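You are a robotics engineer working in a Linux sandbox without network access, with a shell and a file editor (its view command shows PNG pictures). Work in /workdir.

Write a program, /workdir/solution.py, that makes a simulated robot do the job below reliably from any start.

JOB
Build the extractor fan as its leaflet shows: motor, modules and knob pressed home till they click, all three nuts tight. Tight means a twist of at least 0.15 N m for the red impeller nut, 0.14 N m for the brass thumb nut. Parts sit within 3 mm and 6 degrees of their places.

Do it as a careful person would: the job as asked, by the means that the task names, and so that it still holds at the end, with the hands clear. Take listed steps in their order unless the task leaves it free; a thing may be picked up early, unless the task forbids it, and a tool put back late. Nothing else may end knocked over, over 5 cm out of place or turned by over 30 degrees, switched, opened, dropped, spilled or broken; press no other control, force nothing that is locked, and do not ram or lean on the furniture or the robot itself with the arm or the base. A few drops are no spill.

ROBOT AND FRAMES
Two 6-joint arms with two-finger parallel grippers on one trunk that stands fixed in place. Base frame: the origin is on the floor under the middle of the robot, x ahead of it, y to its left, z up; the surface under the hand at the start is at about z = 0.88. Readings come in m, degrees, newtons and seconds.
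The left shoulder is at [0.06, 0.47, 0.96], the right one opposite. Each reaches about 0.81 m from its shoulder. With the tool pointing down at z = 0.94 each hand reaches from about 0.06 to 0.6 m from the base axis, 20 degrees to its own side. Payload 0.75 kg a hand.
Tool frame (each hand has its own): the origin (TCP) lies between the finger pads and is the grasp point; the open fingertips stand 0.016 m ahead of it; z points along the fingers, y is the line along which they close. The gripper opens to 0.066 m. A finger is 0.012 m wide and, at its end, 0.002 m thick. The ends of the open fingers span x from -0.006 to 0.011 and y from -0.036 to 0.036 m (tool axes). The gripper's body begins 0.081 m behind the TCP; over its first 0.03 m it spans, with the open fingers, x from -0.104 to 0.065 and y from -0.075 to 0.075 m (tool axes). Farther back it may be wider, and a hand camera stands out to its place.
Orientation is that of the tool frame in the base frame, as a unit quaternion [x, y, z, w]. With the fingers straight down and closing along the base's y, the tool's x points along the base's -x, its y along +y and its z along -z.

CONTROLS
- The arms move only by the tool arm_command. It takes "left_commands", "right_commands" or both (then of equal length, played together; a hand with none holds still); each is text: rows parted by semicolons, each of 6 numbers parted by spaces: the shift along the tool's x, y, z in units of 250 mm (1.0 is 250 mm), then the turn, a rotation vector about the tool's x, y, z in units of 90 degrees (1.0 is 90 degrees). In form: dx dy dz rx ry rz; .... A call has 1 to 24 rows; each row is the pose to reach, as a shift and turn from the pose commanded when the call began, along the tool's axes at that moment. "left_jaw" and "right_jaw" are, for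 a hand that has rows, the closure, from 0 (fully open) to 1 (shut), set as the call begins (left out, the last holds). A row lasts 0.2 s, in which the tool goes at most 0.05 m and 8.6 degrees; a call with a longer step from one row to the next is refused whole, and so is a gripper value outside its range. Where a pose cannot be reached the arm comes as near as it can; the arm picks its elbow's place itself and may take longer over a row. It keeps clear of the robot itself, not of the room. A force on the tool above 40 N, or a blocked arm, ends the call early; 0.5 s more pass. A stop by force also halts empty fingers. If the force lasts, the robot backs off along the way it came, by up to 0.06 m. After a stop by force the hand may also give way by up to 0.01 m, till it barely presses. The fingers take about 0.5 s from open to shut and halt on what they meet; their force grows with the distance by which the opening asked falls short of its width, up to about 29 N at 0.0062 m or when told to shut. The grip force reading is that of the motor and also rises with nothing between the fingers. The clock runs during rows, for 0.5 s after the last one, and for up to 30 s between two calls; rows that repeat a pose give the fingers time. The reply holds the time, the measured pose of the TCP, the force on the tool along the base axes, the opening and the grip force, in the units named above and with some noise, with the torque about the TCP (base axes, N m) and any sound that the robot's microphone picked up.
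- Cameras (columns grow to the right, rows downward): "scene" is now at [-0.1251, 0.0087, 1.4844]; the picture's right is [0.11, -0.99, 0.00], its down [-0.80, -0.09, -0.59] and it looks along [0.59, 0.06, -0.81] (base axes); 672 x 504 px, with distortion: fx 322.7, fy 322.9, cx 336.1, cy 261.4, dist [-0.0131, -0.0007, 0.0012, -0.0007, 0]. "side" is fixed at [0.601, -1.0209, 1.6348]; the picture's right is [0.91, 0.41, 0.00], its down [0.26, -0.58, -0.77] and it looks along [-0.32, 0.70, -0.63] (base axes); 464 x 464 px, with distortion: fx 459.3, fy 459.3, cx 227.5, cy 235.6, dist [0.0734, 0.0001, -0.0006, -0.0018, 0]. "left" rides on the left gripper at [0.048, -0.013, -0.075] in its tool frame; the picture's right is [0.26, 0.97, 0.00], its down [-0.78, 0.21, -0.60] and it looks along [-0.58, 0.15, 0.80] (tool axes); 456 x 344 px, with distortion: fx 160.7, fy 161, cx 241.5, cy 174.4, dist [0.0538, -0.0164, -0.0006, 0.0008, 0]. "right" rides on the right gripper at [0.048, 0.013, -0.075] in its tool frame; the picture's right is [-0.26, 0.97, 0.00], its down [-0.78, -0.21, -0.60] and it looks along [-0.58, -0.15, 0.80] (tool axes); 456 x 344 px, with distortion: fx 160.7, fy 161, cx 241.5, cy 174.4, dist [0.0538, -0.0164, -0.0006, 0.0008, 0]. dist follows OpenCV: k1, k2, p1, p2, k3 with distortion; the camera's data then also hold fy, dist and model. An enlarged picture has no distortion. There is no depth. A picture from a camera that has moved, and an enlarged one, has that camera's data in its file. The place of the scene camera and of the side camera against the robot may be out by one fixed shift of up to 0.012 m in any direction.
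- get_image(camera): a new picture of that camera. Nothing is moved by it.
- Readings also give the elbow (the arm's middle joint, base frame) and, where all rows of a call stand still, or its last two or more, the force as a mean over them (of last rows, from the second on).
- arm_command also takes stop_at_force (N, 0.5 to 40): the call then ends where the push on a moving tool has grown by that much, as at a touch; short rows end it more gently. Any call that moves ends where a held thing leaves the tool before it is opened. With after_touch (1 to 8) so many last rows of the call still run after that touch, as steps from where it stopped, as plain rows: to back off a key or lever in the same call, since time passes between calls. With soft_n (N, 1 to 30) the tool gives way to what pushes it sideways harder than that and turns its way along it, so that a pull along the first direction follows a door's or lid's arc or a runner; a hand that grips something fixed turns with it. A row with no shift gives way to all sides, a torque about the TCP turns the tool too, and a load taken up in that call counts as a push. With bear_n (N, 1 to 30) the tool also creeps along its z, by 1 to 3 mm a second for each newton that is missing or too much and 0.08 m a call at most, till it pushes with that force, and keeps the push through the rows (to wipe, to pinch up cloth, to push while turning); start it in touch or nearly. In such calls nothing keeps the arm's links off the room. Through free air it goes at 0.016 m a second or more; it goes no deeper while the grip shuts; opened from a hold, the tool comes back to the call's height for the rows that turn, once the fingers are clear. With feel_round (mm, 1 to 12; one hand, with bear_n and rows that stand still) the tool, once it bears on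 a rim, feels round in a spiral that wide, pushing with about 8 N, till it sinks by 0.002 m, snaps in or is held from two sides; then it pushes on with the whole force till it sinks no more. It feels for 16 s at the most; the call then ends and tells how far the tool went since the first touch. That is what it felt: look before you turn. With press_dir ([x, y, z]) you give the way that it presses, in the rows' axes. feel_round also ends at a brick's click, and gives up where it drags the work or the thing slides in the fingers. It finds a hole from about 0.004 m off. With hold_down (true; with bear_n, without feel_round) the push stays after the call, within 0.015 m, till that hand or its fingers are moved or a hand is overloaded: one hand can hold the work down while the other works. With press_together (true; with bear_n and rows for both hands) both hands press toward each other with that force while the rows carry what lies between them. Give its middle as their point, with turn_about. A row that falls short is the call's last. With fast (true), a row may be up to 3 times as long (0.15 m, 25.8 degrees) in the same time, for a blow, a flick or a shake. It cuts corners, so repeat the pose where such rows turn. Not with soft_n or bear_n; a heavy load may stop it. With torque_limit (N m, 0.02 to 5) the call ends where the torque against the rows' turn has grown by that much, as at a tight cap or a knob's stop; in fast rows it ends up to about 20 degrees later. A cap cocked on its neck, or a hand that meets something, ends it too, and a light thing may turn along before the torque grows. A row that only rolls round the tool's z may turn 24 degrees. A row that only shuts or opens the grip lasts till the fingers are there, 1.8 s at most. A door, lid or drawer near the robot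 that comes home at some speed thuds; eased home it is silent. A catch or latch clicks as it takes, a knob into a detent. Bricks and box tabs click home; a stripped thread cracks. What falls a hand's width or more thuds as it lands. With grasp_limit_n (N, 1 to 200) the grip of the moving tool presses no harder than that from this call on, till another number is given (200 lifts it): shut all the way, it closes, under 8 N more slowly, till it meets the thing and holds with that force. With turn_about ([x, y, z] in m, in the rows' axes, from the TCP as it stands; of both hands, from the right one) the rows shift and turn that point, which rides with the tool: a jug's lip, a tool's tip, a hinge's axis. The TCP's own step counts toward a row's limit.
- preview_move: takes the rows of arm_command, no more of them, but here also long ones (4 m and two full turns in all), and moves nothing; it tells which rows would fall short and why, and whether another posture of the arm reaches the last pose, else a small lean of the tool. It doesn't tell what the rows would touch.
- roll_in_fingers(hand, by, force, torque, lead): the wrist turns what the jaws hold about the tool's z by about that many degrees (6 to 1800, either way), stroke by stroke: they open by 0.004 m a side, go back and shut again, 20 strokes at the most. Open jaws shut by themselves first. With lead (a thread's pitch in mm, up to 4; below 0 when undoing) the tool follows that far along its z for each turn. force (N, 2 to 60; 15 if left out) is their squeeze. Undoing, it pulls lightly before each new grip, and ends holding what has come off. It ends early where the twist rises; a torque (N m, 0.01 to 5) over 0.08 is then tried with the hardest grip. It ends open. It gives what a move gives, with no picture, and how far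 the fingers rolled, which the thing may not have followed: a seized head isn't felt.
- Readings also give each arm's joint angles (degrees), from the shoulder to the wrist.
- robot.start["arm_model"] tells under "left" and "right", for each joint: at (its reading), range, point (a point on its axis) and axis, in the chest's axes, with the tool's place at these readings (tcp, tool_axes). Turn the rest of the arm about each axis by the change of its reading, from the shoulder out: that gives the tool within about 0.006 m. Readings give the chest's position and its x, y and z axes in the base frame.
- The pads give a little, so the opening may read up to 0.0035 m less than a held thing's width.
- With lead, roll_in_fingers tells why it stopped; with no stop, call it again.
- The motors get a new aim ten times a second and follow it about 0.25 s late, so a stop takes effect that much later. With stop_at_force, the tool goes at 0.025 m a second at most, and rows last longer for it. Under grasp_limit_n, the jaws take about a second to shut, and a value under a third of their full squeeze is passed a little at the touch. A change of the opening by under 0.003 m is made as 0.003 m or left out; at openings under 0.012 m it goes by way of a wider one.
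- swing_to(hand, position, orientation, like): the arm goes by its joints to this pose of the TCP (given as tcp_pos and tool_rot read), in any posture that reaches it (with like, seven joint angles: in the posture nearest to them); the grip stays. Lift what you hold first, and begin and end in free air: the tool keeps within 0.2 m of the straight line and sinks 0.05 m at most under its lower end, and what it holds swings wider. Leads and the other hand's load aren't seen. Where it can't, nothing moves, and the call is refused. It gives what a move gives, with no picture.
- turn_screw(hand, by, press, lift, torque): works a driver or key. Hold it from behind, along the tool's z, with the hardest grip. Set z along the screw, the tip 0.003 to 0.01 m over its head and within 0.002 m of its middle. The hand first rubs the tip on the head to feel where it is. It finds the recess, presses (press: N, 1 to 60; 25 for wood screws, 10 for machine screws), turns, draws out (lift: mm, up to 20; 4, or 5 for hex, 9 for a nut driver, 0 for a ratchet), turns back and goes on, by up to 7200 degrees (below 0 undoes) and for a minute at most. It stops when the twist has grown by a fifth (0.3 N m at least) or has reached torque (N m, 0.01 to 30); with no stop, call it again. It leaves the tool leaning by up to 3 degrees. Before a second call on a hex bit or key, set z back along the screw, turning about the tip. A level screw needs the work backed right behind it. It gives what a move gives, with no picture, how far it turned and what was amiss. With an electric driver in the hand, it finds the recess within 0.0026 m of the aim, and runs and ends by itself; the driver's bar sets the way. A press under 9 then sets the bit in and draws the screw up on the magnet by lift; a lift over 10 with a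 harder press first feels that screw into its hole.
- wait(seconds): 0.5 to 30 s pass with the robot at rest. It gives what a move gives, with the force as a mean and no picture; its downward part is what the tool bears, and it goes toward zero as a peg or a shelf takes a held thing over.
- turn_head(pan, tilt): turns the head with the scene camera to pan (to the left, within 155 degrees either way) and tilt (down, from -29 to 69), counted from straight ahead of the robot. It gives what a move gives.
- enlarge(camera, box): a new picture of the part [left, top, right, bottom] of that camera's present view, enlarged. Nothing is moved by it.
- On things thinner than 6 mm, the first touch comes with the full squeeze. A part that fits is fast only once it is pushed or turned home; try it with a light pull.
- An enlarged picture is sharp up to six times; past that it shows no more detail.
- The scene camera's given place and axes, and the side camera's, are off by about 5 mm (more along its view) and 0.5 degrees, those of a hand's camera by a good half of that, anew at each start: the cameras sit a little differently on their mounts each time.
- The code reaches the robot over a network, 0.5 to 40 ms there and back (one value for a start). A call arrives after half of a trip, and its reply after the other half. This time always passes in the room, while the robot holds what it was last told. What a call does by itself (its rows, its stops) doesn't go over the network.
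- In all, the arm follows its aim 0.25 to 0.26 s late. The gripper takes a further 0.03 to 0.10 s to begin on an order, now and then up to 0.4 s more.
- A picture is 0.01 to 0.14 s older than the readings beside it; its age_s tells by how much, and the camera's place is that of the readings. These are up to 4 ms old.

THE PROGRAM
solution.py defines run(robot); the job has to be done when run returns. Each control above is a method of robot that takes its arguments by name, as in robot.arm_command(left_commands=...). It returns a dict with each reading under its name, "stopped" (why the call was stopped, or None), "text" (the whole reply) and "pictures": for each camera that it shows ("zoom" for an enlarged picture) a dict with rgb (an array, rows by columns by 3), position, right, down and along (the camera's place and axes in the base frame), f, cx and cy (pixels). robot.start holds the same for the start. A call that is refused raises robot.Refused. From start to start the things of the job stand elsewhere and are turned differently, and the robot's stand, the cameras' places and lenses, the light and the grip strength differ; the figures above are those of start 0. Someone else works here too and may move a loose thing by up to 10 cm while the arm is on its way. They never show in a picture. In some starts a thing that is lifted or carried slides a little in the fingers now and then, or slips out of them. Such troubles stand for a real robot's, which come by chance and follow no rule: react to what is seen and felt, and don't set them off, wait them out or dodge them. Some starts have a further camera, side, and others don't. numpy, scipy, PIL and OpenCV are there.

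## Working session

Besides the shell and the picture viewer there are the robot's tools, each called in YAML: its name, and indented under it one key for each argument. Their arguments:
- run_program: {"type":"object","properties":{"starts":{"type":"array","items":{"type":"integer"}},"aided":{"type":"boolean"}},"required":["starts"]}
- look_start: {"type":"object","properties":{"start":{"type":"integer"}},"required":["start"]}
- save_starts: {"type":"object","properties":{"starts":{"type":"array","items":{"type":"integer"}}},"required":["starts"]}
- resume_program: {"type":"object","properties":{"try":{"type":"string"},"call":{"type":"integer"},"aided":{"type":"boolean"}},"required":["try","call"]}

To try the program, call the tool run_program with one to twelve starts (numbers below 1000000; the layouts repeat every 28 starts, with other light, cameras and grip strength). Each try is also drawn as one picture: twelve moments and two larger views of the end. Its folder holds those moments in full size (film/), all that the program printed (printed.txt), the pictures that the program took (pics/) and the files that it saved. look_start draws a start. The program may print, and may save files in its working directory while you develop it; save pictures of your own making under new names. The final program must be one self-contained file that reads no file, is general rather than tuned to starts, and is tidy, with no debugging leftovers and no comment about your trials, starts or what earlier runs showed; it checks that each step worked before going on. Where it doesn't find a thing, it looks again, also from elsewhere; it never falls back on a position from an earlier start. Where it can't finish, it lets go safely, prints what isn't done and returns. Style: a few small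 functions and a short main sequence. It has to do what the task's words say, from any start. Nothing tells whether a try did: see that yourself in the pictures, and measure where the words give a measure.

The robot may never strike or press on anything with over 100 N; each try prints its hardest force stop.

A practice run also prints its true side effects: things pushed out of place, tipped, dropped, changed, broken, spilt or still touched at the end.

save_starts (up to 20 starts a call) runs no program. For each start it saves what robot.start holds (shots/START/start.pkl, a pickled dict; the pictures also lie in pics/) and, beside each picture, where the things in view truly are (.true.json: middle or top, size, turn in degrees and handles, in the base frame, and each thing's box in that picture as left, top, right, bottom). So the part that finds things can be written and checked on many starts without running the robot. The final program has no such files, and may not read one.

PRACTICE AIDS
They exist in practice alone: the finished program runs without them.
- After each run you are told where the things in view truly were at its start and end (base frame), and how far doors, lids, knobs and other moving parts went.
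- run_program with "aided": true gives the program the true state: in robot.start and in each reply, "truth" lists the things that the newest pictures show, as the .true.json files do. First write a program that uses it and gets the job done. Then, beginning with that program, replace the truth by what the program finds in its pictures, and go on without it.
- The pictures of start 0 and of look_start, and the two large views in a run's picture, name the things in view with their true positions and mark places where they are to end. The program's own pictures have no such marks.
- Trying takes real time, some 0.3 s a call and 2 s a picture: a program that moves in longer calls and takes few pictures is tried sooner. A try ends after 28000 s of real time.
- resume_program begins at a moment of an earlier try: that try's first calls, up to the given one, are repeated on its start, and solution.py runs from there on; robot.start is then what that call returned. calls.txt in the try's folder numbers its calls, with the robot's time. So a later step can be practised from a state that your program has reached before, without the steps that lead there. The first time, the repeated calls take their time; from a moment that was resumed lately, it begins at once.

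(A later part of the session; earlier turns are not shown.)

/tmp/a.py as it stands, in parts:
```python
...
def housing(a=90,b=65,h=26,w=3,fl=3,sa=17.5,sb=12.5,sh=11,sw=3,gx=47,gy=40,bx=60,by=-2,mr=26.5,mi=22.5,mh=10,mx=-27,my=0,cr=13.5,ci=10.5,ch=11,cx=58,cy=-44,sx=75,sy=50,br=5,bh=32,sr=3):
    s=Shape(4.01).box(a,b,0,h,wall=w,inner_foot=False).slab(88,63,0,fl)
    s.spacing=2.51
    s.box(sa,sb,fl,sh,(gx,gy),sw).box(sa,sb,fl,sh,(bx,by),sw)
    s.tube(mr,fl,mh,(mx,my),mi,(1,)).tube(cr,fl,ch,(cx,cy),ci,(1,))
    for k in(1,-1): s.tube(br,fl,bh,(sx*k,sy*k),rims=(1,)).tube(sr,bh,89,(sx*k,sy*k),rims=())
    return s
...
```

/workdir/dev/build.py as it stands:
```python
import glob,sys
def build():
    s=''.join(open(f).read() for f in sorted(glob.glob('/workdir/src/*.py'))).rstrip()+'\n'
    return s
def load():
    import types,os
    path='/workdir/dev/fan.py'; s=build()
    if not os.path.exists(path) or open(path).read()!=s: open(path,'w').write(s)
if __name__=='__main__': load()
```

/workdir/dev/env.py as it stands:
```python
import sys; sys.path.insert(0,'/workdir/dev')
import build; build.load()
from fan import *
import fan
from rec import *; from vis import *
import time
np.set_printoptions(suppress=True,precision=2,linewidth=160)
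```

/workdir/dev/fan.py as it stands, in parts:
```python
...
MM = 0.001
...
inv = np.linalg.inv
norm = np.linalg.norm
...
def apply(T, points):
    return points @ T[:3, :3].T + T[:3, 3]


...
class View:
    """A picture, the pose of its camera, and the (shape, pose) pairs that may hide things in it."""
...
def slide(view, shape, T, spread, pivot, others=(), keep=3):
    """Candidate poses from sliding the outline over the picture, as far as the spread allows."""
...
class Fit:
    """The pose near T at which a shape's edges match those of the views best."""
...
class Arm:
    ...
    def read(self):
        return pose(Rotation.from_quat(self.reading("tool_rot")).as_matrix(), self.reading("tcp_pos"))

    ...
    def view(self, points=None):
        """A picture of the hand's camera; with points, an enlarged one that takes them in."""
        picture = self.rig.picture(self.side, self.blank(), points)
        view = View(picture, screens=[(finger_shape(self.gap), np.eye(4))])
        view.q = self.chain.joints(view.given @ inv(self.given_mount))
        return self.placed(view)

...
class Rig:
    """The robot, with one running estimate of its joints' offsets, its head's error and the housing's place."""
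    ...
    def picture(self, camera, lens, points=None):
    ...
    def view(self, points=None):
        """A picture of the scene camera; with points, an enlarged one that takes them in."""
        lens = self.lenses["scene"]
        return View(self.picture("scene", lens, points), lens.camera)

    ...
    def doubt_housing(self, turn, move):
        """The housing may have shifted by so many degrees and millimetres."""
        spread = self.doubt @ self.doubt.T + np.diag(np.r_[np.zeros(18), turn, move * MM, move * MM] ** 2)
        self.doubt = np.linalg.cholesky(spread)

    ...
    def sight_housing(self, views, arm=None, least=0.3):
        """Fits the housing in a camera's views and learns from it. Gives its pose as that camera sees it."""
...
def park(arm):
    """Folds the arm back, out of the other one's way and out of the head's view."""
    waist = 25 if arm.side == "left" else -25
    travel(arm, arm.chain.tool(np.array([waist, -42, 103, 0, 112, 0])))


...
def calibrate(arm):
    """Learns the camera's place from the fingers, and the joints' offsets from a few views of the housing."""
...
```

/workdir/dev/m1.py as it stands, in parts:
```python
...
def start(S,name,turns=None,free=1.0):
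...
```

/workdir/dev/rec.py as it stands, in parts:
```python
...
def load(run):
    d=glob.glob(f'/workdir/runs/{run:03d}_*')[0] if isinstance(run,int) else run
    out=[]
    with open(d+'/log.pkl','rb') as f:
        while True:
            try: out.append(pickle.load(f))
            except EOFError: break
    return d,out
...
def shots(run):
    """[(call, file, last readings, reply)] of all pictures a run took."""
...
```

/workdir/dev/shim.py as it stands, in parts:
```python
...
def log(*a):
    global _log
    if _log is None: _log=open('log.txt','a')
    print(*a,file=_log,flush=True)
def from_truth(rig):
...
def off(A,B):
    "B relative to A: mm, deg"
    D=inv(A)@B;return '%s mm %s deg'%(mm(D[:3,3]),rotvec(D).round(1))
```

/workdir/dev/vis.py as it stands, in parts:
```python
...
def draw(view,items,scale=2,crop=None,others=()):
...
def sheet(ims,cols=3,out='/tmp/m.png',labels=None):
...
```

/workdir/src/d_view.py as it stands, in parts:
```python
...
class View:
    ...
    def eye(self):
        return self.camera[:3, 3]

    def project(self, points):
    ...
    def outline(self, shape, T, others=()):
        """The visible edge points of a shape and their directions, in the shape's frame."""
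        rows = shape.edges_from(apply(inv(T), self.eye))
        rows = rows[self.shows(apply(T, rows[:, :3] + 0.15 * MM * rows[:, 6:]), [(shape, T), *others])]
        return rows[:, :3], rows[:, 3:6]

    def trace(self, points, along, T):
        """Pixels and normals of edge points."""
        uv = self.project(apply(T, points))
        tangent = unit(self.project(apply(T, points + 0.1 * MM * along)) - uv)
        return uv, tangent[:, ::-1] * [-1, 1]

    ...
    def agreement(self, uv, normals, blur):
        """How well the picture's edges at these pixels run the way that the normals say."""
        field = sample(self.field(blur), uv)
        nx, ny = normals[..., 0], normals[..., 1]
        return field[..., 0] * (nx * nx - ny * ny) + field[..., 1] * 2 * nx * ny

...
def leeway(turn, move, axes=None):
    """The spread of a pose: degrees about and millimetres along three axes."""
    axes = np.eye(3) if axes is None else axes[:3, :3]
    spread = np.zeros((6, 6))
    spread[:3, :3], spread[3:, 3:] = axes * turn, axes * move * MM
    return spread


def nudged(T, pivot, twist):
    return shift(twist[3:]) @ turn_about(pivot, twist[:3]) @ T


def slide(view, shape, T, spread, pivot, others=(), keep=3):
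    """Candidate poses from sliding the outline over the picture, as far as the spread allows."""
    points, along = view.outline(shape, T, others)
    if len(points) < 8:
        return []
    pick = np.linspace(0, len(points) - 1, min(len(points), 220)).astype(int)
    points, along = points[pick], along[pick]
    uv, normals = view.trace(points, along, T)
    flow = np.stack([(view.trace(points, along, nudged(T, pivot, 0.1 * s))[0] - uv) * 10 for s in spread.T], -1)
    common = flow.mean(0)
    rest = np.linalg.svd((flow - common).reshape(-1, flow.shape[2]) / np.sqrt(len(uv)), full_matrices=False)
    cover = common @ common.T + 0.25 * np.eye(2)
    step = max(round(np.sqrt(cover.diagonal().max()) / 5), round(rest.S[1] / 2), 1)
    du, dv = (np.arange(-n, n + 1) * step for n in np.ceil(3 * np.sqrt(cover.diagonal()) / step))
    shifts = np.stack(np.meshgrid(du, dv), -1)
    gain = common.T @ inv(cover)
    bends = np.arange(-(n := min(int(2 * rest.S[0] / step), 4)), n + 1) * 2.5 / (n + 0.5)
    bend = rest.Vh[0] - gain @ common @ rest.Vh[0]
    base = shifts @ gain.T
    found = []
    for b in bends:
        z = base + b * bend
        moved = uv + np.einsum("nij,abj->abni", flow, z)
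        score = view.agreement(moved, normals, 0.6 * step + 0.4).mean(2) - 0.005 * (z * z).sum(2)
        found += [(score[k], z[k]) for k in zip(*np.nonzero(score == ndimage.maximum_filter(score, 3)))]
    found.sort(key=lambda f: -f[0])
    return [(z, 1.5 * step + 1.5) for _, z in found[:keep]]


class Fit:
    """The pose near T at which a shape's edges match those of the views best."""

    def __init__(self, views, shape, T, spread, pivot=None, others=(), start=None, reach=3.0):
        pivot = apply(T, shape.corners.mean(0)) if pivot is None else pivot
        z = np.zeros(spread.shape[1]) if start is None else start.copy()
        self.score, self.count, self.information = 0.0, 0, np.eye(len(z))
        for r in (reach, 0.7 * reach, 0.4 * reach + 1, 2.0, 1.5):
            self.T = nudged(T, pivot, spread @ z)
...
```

```bash
cd /workdir && cat runs/009_*/log.txt | cut -c1-230
```

```text
None ('0.77 1422', '[ 1.8 -3.3  0.1] mm [ 0.  -0.  -0.1] deg', '[ 1.7 -3.3  0. ] mm [ 0.   0.  -0.1] deg') None
left ('0.63 1350', '[ 2.6 -1.5 -0.1] mm [-0.   0.  -0.2] deg', '[ 2.8 -1.4  0. ] mm [ 0.   0.  -0.2] deg') [ 0.07 -0.13  0.04 -1.   -0.15 -1.38]
left ('0.64 1449', '[ 3.  -3.8 -0.2] mm [-0.   0.1 -0.2] deg', '[ 3.  -2.8  0. ] mm [ 0.   0.  -0.1] deg') [ 0.03 -0.11 -0.06 -1.06 -0.02 -1.68]
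left ('0.63 1418', '[ 2.5 -3.1  0.3] mm [0. 0. 0.] deg', '[ 2.9 -3.3  0. ] mm [ 0.  0. -0.] deg') [-0.03 -0.15  0.02 -1.04 -0.03 -1.76]
left ('0.62 1420', '[ 2.5 -3.5  0.4] mm [0. 0. 0.] deg', '[ 2.7 -3.6  0. ] mm [ 0.  0. -0.] deg') [-0.05 -0.17  0.07 -1.03 -0.04 -1.8 ]
mount 0.7401549151433006 [ 0.2  1.4 -0.4] mm [-0.3  0.1 -0.4] deg [[-0.15 -0.74 -0.62 -0.12 -0.28 -0.13]
 [ 0.15  0.64  0.6   0.17  0.25  0.04]]
right ('0.43 1271', '[-0.6  2.   0.1] mm [-0.  -0.   0.7] deg', '[-0.7  1.9  0. ] mm [0.  0.  0.7] deg') [ 0.5  -0.37  0.62 -0.64 -0.67  0.85]
right ('0.33 1427', '[0.1 0.9 1.1] mm [ 0.2 -0.   0.4] deg', '[ 0.3 -0.1  0. ] mm [0.  0.  0.4] deg') [ 0.25 -0.88  1.8   0.19 -1.1   0.85]
right ('0.69 1436', '[-1.  -1.3  1.9] mm [ 0.4 -0.5  1.4] deg', '[-0.2  0.1  0. ] mm [0.  0.  0.4] deg') [-0.04 -0.27  0.84  0.69 -0.41  1.18]
right ('0.70 1380', '[-1.3 -2.5  0.1] mm [ 0.3 -0.3  1. ] deg', '[-1.  -0.1  0. ] mm [0.  0.  0.4] deg') [-0.17  0.    0.44  1.04 -0.29  1.29]
mount 0.8641948999800221 [ 3.4 -2.3  1.3] mm [-0.1 -0.1  0. ] deg [[-0.14 -0.76 -0.57 -0.16 -0.37 -0.17]
 [ 0.08  0.65  0.53  0.17  0.36  0.18]]
None ('0.76 1422', '[-1. -0.  0.] mm [-0.   0.   0.4] deg', '[-1.  -0.1  0. ] mm [0.  0.  0.4] deg') None
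None ('0.76 1450', '[ 0.9 -1.6 -0. ] mm [ 0.   0.  -0.3] deg', '[ 0.9 -1.6  0. ] mm [ 0.   0.  -0.3] deg') None
left ('0.69 1322', '[-2.1 -5.2  0.1] mm [-0.  -0.  -0.1] deg', '[-2.3 -5.2  0. ] mm [ 0.   0.  -0.2] deg') [0.08 0.17 0.37 0.81 2.23 0.52]
left ('0.71 1432', '[-1.2 -5.8  0.4] mm [ 0.   0.  -0.1] deg', '[-1.2 -5.9  0. ] mm [ 0.   0.  -0.1] deg') [-0.03  0.24  0.32  0.78  2.13  0.34]
left ('0.70 1448', '[-1.3 -6.1 -0.1] mm [-0.   0.1  0. ] deg', '[-0.9 -6.2  0. ] mm [ 0.  0. -0.] deg') [-0.07  0.29  0.24  0.8   2.13  0.28]
left ('0.70 1441', '[-1.2 -6.3 -0.1] mm [-0.   0.1  0. ] deg', '[-0.8 -6.3  0. ] mm [ 0.  0. -0.] deg') [-0.09  0.32  0.2   0.82  2.13  0.25]
mount 0.792891848134038 [-1.7  2.  -4.6] mm [-0.   0.2 -0.4] deg [[-0.08 -0.97 -0.43 -0.08 -0.31 -0.15]
 [ 0.15  0.79  0.44  0.17  0.21 -0.06]]
right ('0.45 1433', '[-3.2 -0.8  1.1] mm [-0.   0.1  0.5] deg', '[-2.6 -0.9  0. ] mm [0.  0.  0.4] deg') [ 2.61 -0.46  0.32 -2.72 -1.72 -0.17]
right ('0.73 1420', '[ 2.1 -5.9  2. ] mm [-0.  -0.   0.4] deg', '[ 0.9 -4.4  0. ] mm [0.  0.  0.3] deg') [ 1.81 -0.35  0.65 -2.15 -1.24 -0.55]
right ('0.72 1421', '[ 2.5 -6.2  1. ] mm [-0.1 -0.   0.4] deg', '[ 1.6 -4.8  0. ] mm [0.  0.  0.3] deg') [ 1.75 -0.32  0.72 -2.17 -1.27 -0.53]
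right ('0.69 1430', '[ 0.7 -5.3  2.1] mm [-0.3  0.2  0.2] deg', '[ 1.9 -4.4  0. ] mm [0.  0.  0.4] deg') [ 1.7  -0.46  0.93 -2.3  -1.45 -0.72]
mount 0.61459792381963 [-1.3  1.2  3. ] mm [ 0.1 -0.   0.2] deg [[-0.11 -0.64 -0.52 -0.15 -0.29 -0.18]
 [ 0.11  0.72  0.44  0.15  0.35  0.1 ]]
None ('0.76 1450', '[ 1.8 -4.3 -0.1] mm [0.  0.  0.4] deg', '[ 1.9 -4.4  0. ] mm [0.  0.  0.4] deg') None
None ('0.76 1446', '[ 1.3  0.4 -0.1] mm [-0.  -0.  -0.1] deg', '[1.3 0.4 0. ] mm [ 0.   0.  -0.1] deg') None
left ('0.71 1333', '[-1.5  2.4  0.1] mm [-0. -0. -0.] deg', '[-1.6  2.4  0. ] mm [ 0.  0. -0.] deg') [ 0.09  0.1   0.07  0.36  1.37 -0.27]
left ('0.70 1397', '[-1.8  2.7 -0.5] mm [ 0.1 -0.1 -0.2] deg', '[-1.5  2.7  0. ] mm [ 0.   0.  -0.1] deg') [ 0.18  0.19 -0.24  0.39  1.67 -0.37]
left ('0.71 1396', '[-1.7  2.8 -0.2] mm [ 0.  -0.1 -0.1] deg', '[-1.7  2.8  0. ] mm [ 0.   0.  -0.1] deg') [ 0.18  0.16 -0.22  0.35  1.69 -0.4 ]
left ('0.71 1401', '[-2.1  3.  -0.2] mm [ 0.  -0.  -0.1] deg', '[-1.9  2.9  0. ] mm [ 0.   0.  -0.1] deg') [ 0.19  0.12 -0.2   0.33  1.7  -0.41]
mount 0.8568774284868871 [-0.5  2.1 -4.1] mm [-0.   0.2 -0.3] deg [[-0.16 -0.91 -0.49 -0.1  -0.2  -0.15]
 [ 0.12  0.78  0.18  0.18  0.35  0.16]]
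right ('0.70 1453', '[-2.1  3.3  0.2] mm [-0.  -0.  -0.1] deg', '[-2.1  3.1  0. ] mm [ 0.   0.  -0.1] deg') [-0.65 -0.17 -0.05  2.66  0.36  0.55]
right ('0.71 1403', '[-2.6  2.9  0.3] mm [-0.2  0.  -0.3] deg', '[-2.7  3.6  0. ] mm [ 0.   0.  -0.2] deg') [-0.52 -0.43  0.44  2.74 -0.11  0.72]
right ('0.71 1409', '[-2.7  3.2  0. ] mm [-0.1  0.  -0.3] deg', '[-2.7  3.8  0. ] mm [ 0.   0.  -0.3] deg') [-0.49 -0.43  0.46  2.74 -0.18  0.8 ]
right ('0.70 1398', '[-2.5  3.7  0.4] mm [-0.1  0.  -0.2] deg', '[-2.6  3.9  0. ] mm [ 0.   0.  -0.3] deg') [-0.49 -0.43  0.49  2.75 -0.22  0.83]
mount 0.8900629766146343 [ 4.7 -0.9  0.4] mm [-0.  -0.   0.1] deg [[-0.14 -0.83 -0.37 -0.16 -0.35 -0.17]
 [ 0.12  0.75  0.32  0.14  0.34  0.08]]
None ('0.76 1446', '[-2.6  3.9 -0. ] mm [-0.   0.  -0.3] deg', '[-2.6  3.9  0. ] mm [ 0.   0.  -0.3] deg') None
```

```bash
cd /workdir && cat >> dev/shim.py <<'E'
_vinit=View.__init__
def _init(s,picture,*a,**k): _vinit(s,picture,*a,**k);s.src=picture
def _get(s): return {k:v for k,v in s.__dict__.items() if k not in('rgb','dx','dy','_fields')}
def _set(s,d): _vinit(s,d['src']);s.__dict__.update(d)
View.__init__,View.__getstate__,View.__setstate__=_init,_get,_set
class Replay:
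    class Refused(Exception): pass
    def __init__(s,run):
        import rec
        s.d,s.log=rec.load(run);s.n=0;s.pics={n:f for n,f,*_ in rec.shots(run)}
        s.start=dict(s.log[0][3]);s.start['pictures']={c:rec.picture(f'{s.d}/pics/000_{c}.png') for c in s.start['pictures']} if os.path.exists(s.d+'/pics/000_scene.png') else {}
    def __getattr__(s,name):
        import rec
        def call(**kw):
            s.n+=1;n,nm,k,r,t=s.log[s.n];assert nm==name,(s.n,nm,name)
            r=dict(r)
            if r.get('pictures'): r['pictures']={c:rec.picture(s.pics[n]) for c in r['pictures']}
            return r
        return call
FITS=[]
def keep_fits(store=None):
    "records every register() call"
    plain=fan.register
    def register(views,shape,T,spread,pivot=None,others=(),**k):
        args=pickle.dumps((views,shape,T,spread,pivot,list(others),k));F=plain(views,shape,T,spread,pivot,others,**k)
        FITS.append((args,F.T,F.score))
        if store: pickle.dump((args,F.T,F.score),open(store%len(FITS),'wb'))
        return F
    fan.register=register
E
cat > /tmp/t.py <<'E'
exec(open('/workdir/dev/env.py').read())
from shim import *
keep_fits()
for s in(0,1,8):
    robot=Replay(f'/workdir/runs/009_start{s}');rig=Rig(robot);from_truth(rig);H0=rig.housing.T.copy()
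    for a in rig.arms: park(a)
    rig.doubt_housing(2,10)
    rig.sight_housing([rig.view(apply(H0,rig.housing.shape.corners))]);rig.view()
    for a in rig.arms: calibrate(a);park(a)
pickle.dump(FITS,open('/tmp/fits.pkl','wb'))
ims=[]
for args,T,sc in FITS:
    if sc<.5:
        views,shape,T0,spread,pivot,others,k=pickle.loads(args);print(sc,[ (round(Fit(views,shape,T0,spread,pivot,others,z,r).score,2),r) for z,r in slide(views[0],shape,T0,spread,pivot,others,8)])
        ims+=[draw(views[0],[(shape,T0)],1),draw(views[0],[(shape,T)],1)]
sheet(ims[::2]+ims[1::2],3)
E
time python3 /tmp/t.py
```

```text
0.4320585843852107 [(0.43, 6.0), (0.43, 6.0), (0.41, 6.0), (0.41, 6.0), (0.41, 6.0), (0.32, 6.0), (0.4, 6.0), (0.3, 6.0)]
0.3288328908343346 [(0.33, 3.0), (0.33, 3.0), (0.25, 3.0), (0.33, 3.0), (0.34, 3.0), (0.4, 3.0), (0.25, 3.0), (0.34, 3.0)]
0.4454713017501767 [(0.44, 7.5), (0.45, 7.5), (0.38, 7.5), (0.39, 7.5), (0.39, 7.5), (0.2, 7.5), (0.2, 7.5), (0.21, 7.5)]
real	0m10.129s
user	0m17.029s
sys	0m0.286s
```

View /tmp/m.png

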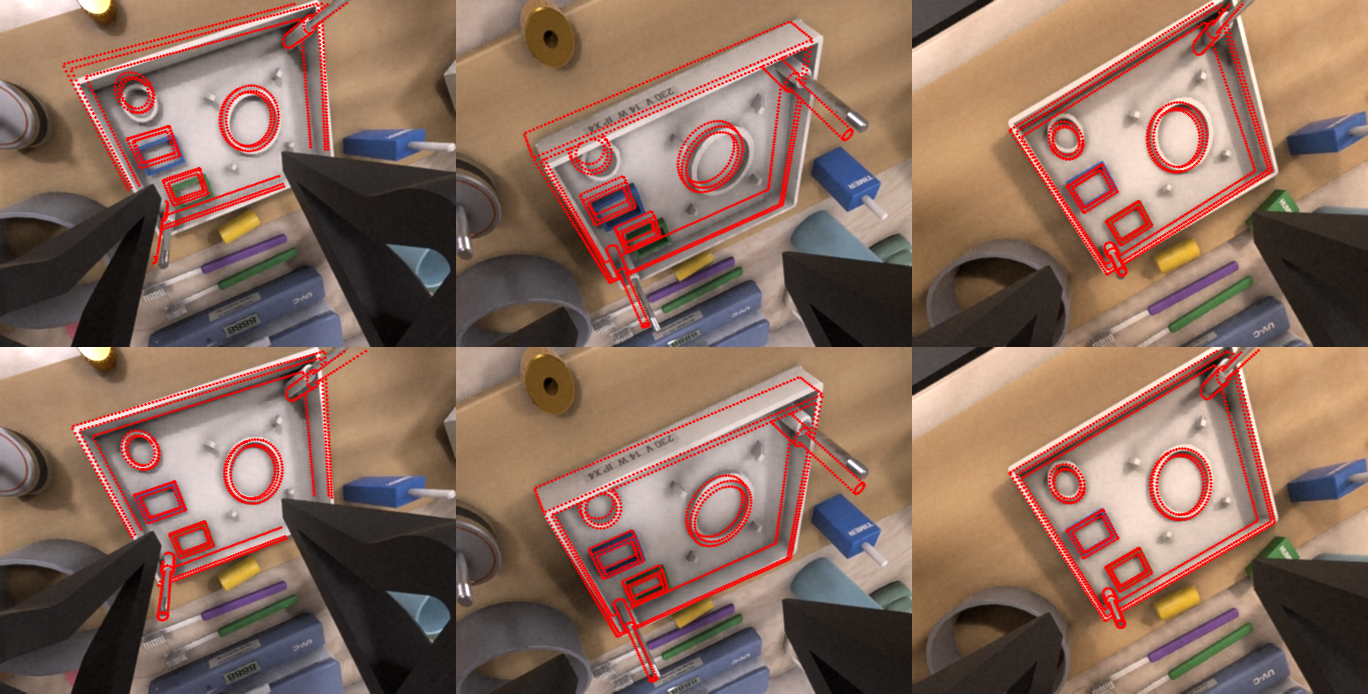

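```bash
cd /workdir && python3 - <<'E'
p='/workdir/src/d_view.py';s=open(p).read()
a=s.index('def slide(');b=s.index('class Fit:')
s=s[:a]+'''class Search:
    """Coarse matching: the outline moves over the picture as far as the spread of its pose allows."""

    def __init__(self, view, shape, T, spread, pivot, others=()):
        points, along = view.outline(shape, T, others)
        pick = np.linspace(0, len(points) - 1, min(len(points), 240)).astype(int)
        points, along = points[pick], along[pick]
        self.view = view
        self.uv, self.normals = view.trace(points, along, T)
        _, sizes, self.basis = np.linalg.svd(spread / np.repeat([[1], [MM]], 3, 0), full_matrices=False)
        self.basis = self.basis[sizes > 1e-6]
        moved = [view.project(apply(nudged(T, pivot, 0.1 * spread @ z), points)) for z in self.basis]
        self.flow = ((np.array(moved) - self.uv) * 10).astype(np.float32)

    def scores(self, z, blur):
        uv = self.uv.astype(np.float32) + np.tensordot(z.astype(np.float32), self.flow, 1)
        return self.view.agreement(uv, self.normals, blur).mean(-1) - 0.004 * (z * z).sum(-1)

    def shifts(self, keep):
        """The best shifts of the whole outline, and the width of the grid that they lie on."""
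        common = self.flow.mean(1)
        cover = common.T @ common + 0.25 * np.eye(2)
        step = max(round(np.sqrt(cover.diagonal().max()) / 5), 1)
        du, dv = (np.arange(-n, n + 1) * step for n in np.ceil(3 * np.sqrt(cover.diagonal()) / step))
        z = np.stack(np.meshgrid(du, dv), -1) @ inv(cover) @ common.T
        score = self.scores(z, 0.6 * step + 0.4)
        peaks = score == ndimage.maximum_filter(score, 3)
        return z[peaks][np.argsort(-score[peaks])[:keep]], step

    def candidates(self, keep):
        if len(self.uv) < 8:
            return []
        z, step = self.shifts(8)
        across = (self.flow * self.normals).sum(2) / np.sqrt(len(self.uv))
        ways, sizes, _ = np.linalg.svd(across, full_matrices=False)
        random = np.random.default_rng(0)
        for jitter in np.geomspace(2 * step + 2, 1.0, 6):
            steps = random.normal(size=(900, len(sizes))) * np.minimum(jitter / 2 / (sizes + 1e-6), 0.8)
            z = np.vstack([z, z[np.arange(900) % len(z)] + steps * random.random((900, 1)) * 1.6 @ ways.T])
            z = z[np.argsort(-self.scores(z, round(0.3 * jitter + 0.6, 1)))[:150]]
            apart = norm((z[:, None] - z) @ ways * sizes, axis=2) > max(0.4 * jitter, 1.2)
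            z = z[(apart | np.triu(np.ones_like(apart))).all(1)][:16]
        return z[:keep] @ self.basis


'''+s[b:]
a=s.index('def register(')
s=s[:a]+'''def register(views, shape, T, spread, pivot=None, others=(), keep=2):
    """Like Fit, but from farther off."""
    pivot = apply(T, shape.corners.mean(0)) if pivot is None else pivot
    starts = [*Search(views[0], shape, T, spread, pivot, others).candidates(keep)] or [None]
    return max((Fit(views, shape, T, spread, pivot, others, z) for z in starts), key=lambda fit: fit.score)


'''
open(p,'w').write(s)
E
cat > /tmp/t2.py <<'E'
import os;os.environ['OPENBLAS_NUM_THREADS']='1'
exec(open('/workdir/dev/env.py').read())
from shim import *
FITS=pickle.load(open('/tmp/fits.pkl','rb'));rng=np.random.default_rng(1);t=time.time();n=0;bad=0
for args,T,sc in FITS:
    views,shape,T0,spread,pivot,others,k=pickle.loads(args)
    if len(shape.edges)<500 or views[0].size[0]>500: continue
    sp=leeway(1.5,5);G=register(views,shape,T,sp,pivot,others);o=['%.2f %.2f %.2f:'%(sc,register(views,shape,T0,spread,pivot,others).score,G.score)]
    for i in range(5):
        F=register(views,shape,nudged(G.T,pivot,sp@rng.normal(size=6)*1.1),sp,pivot,others);n+=1;bad+=F.score<G.score-.04;o.append('%.2f'%F.score)
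    print(*o)
print(bad,n,(time.time()-t)/n/1.4)
E
python3 /tmp/t2.py
```

```text
0.63 0.63 0.63: 0.63 0.63 0.63 0.63 0.63
0.64 0.64 0.65: 0.65 0.65 0.65 0.65 0.65
0.63 0.63 0.63: 0.63 0.63 0.63 0.63 0.63
0.62 0.62 0.62: 0.62 0.62 0.62 0.62 0.62
0.43 0.73 0.73: 0.73 0.73 0.73 0.73 0.73
0.33 0.72 0.72: 0.72 0.73 0.73 0.73 0.73
0.69 0.72 0.73: 0.73 0.73 0.73 0.73 0.73
0.70 0.70 0.71: 0.71 0.71 0.71 0.71 0.71
0.69 0.69 0.69: 0.69 0.68 0.68 0.69 0.69
0.71 0.71 0.71: 0.71 0.71 0.71 0.71 0.71
0.70 0.70 0.70: 0.70 0.70 0.70 0.70 0.70
0.70 0.70 0.70: 0.70 0.70 0.70 0.70 0.70
0.45 0.71 0.71: 0.71 0.71 0.71 0.71 0.71
0.73 0.73 0.73: 0.73 0.73 0.73 0.73 0.73
0.72 0.72 0.73: 0.73 0.73 0.73 0.73 0.73
0.69 0.69 0.70: 0.70 0.70 0.70 0.70 0.70
0.71 0.71 0.71: 0.71 0.71 0.71 0.71 0.71
0.70 0.70 0.71: 0.71 0.71 0.71 0.71 0.71
0.71 0.71 0.71: 0.71 0.71 0.71 0.71 0.71
0.71 0.71 0.71: 0.71 0.71 0.71 0.71 0.71
0.70 0.70 0.70: 0.70 0.70 0.70 0.70 0.70
0.71 0.71 0.71: 0.71 0.71 0.71 0.71 0.71
0.71 0.71 0.71: 0.71 0.71 0.71 0.71 0.71
0.70 0.70 0.70: 0.70 0.70 0.70 0.70 0.70
0 120 0.1066825758843195
```

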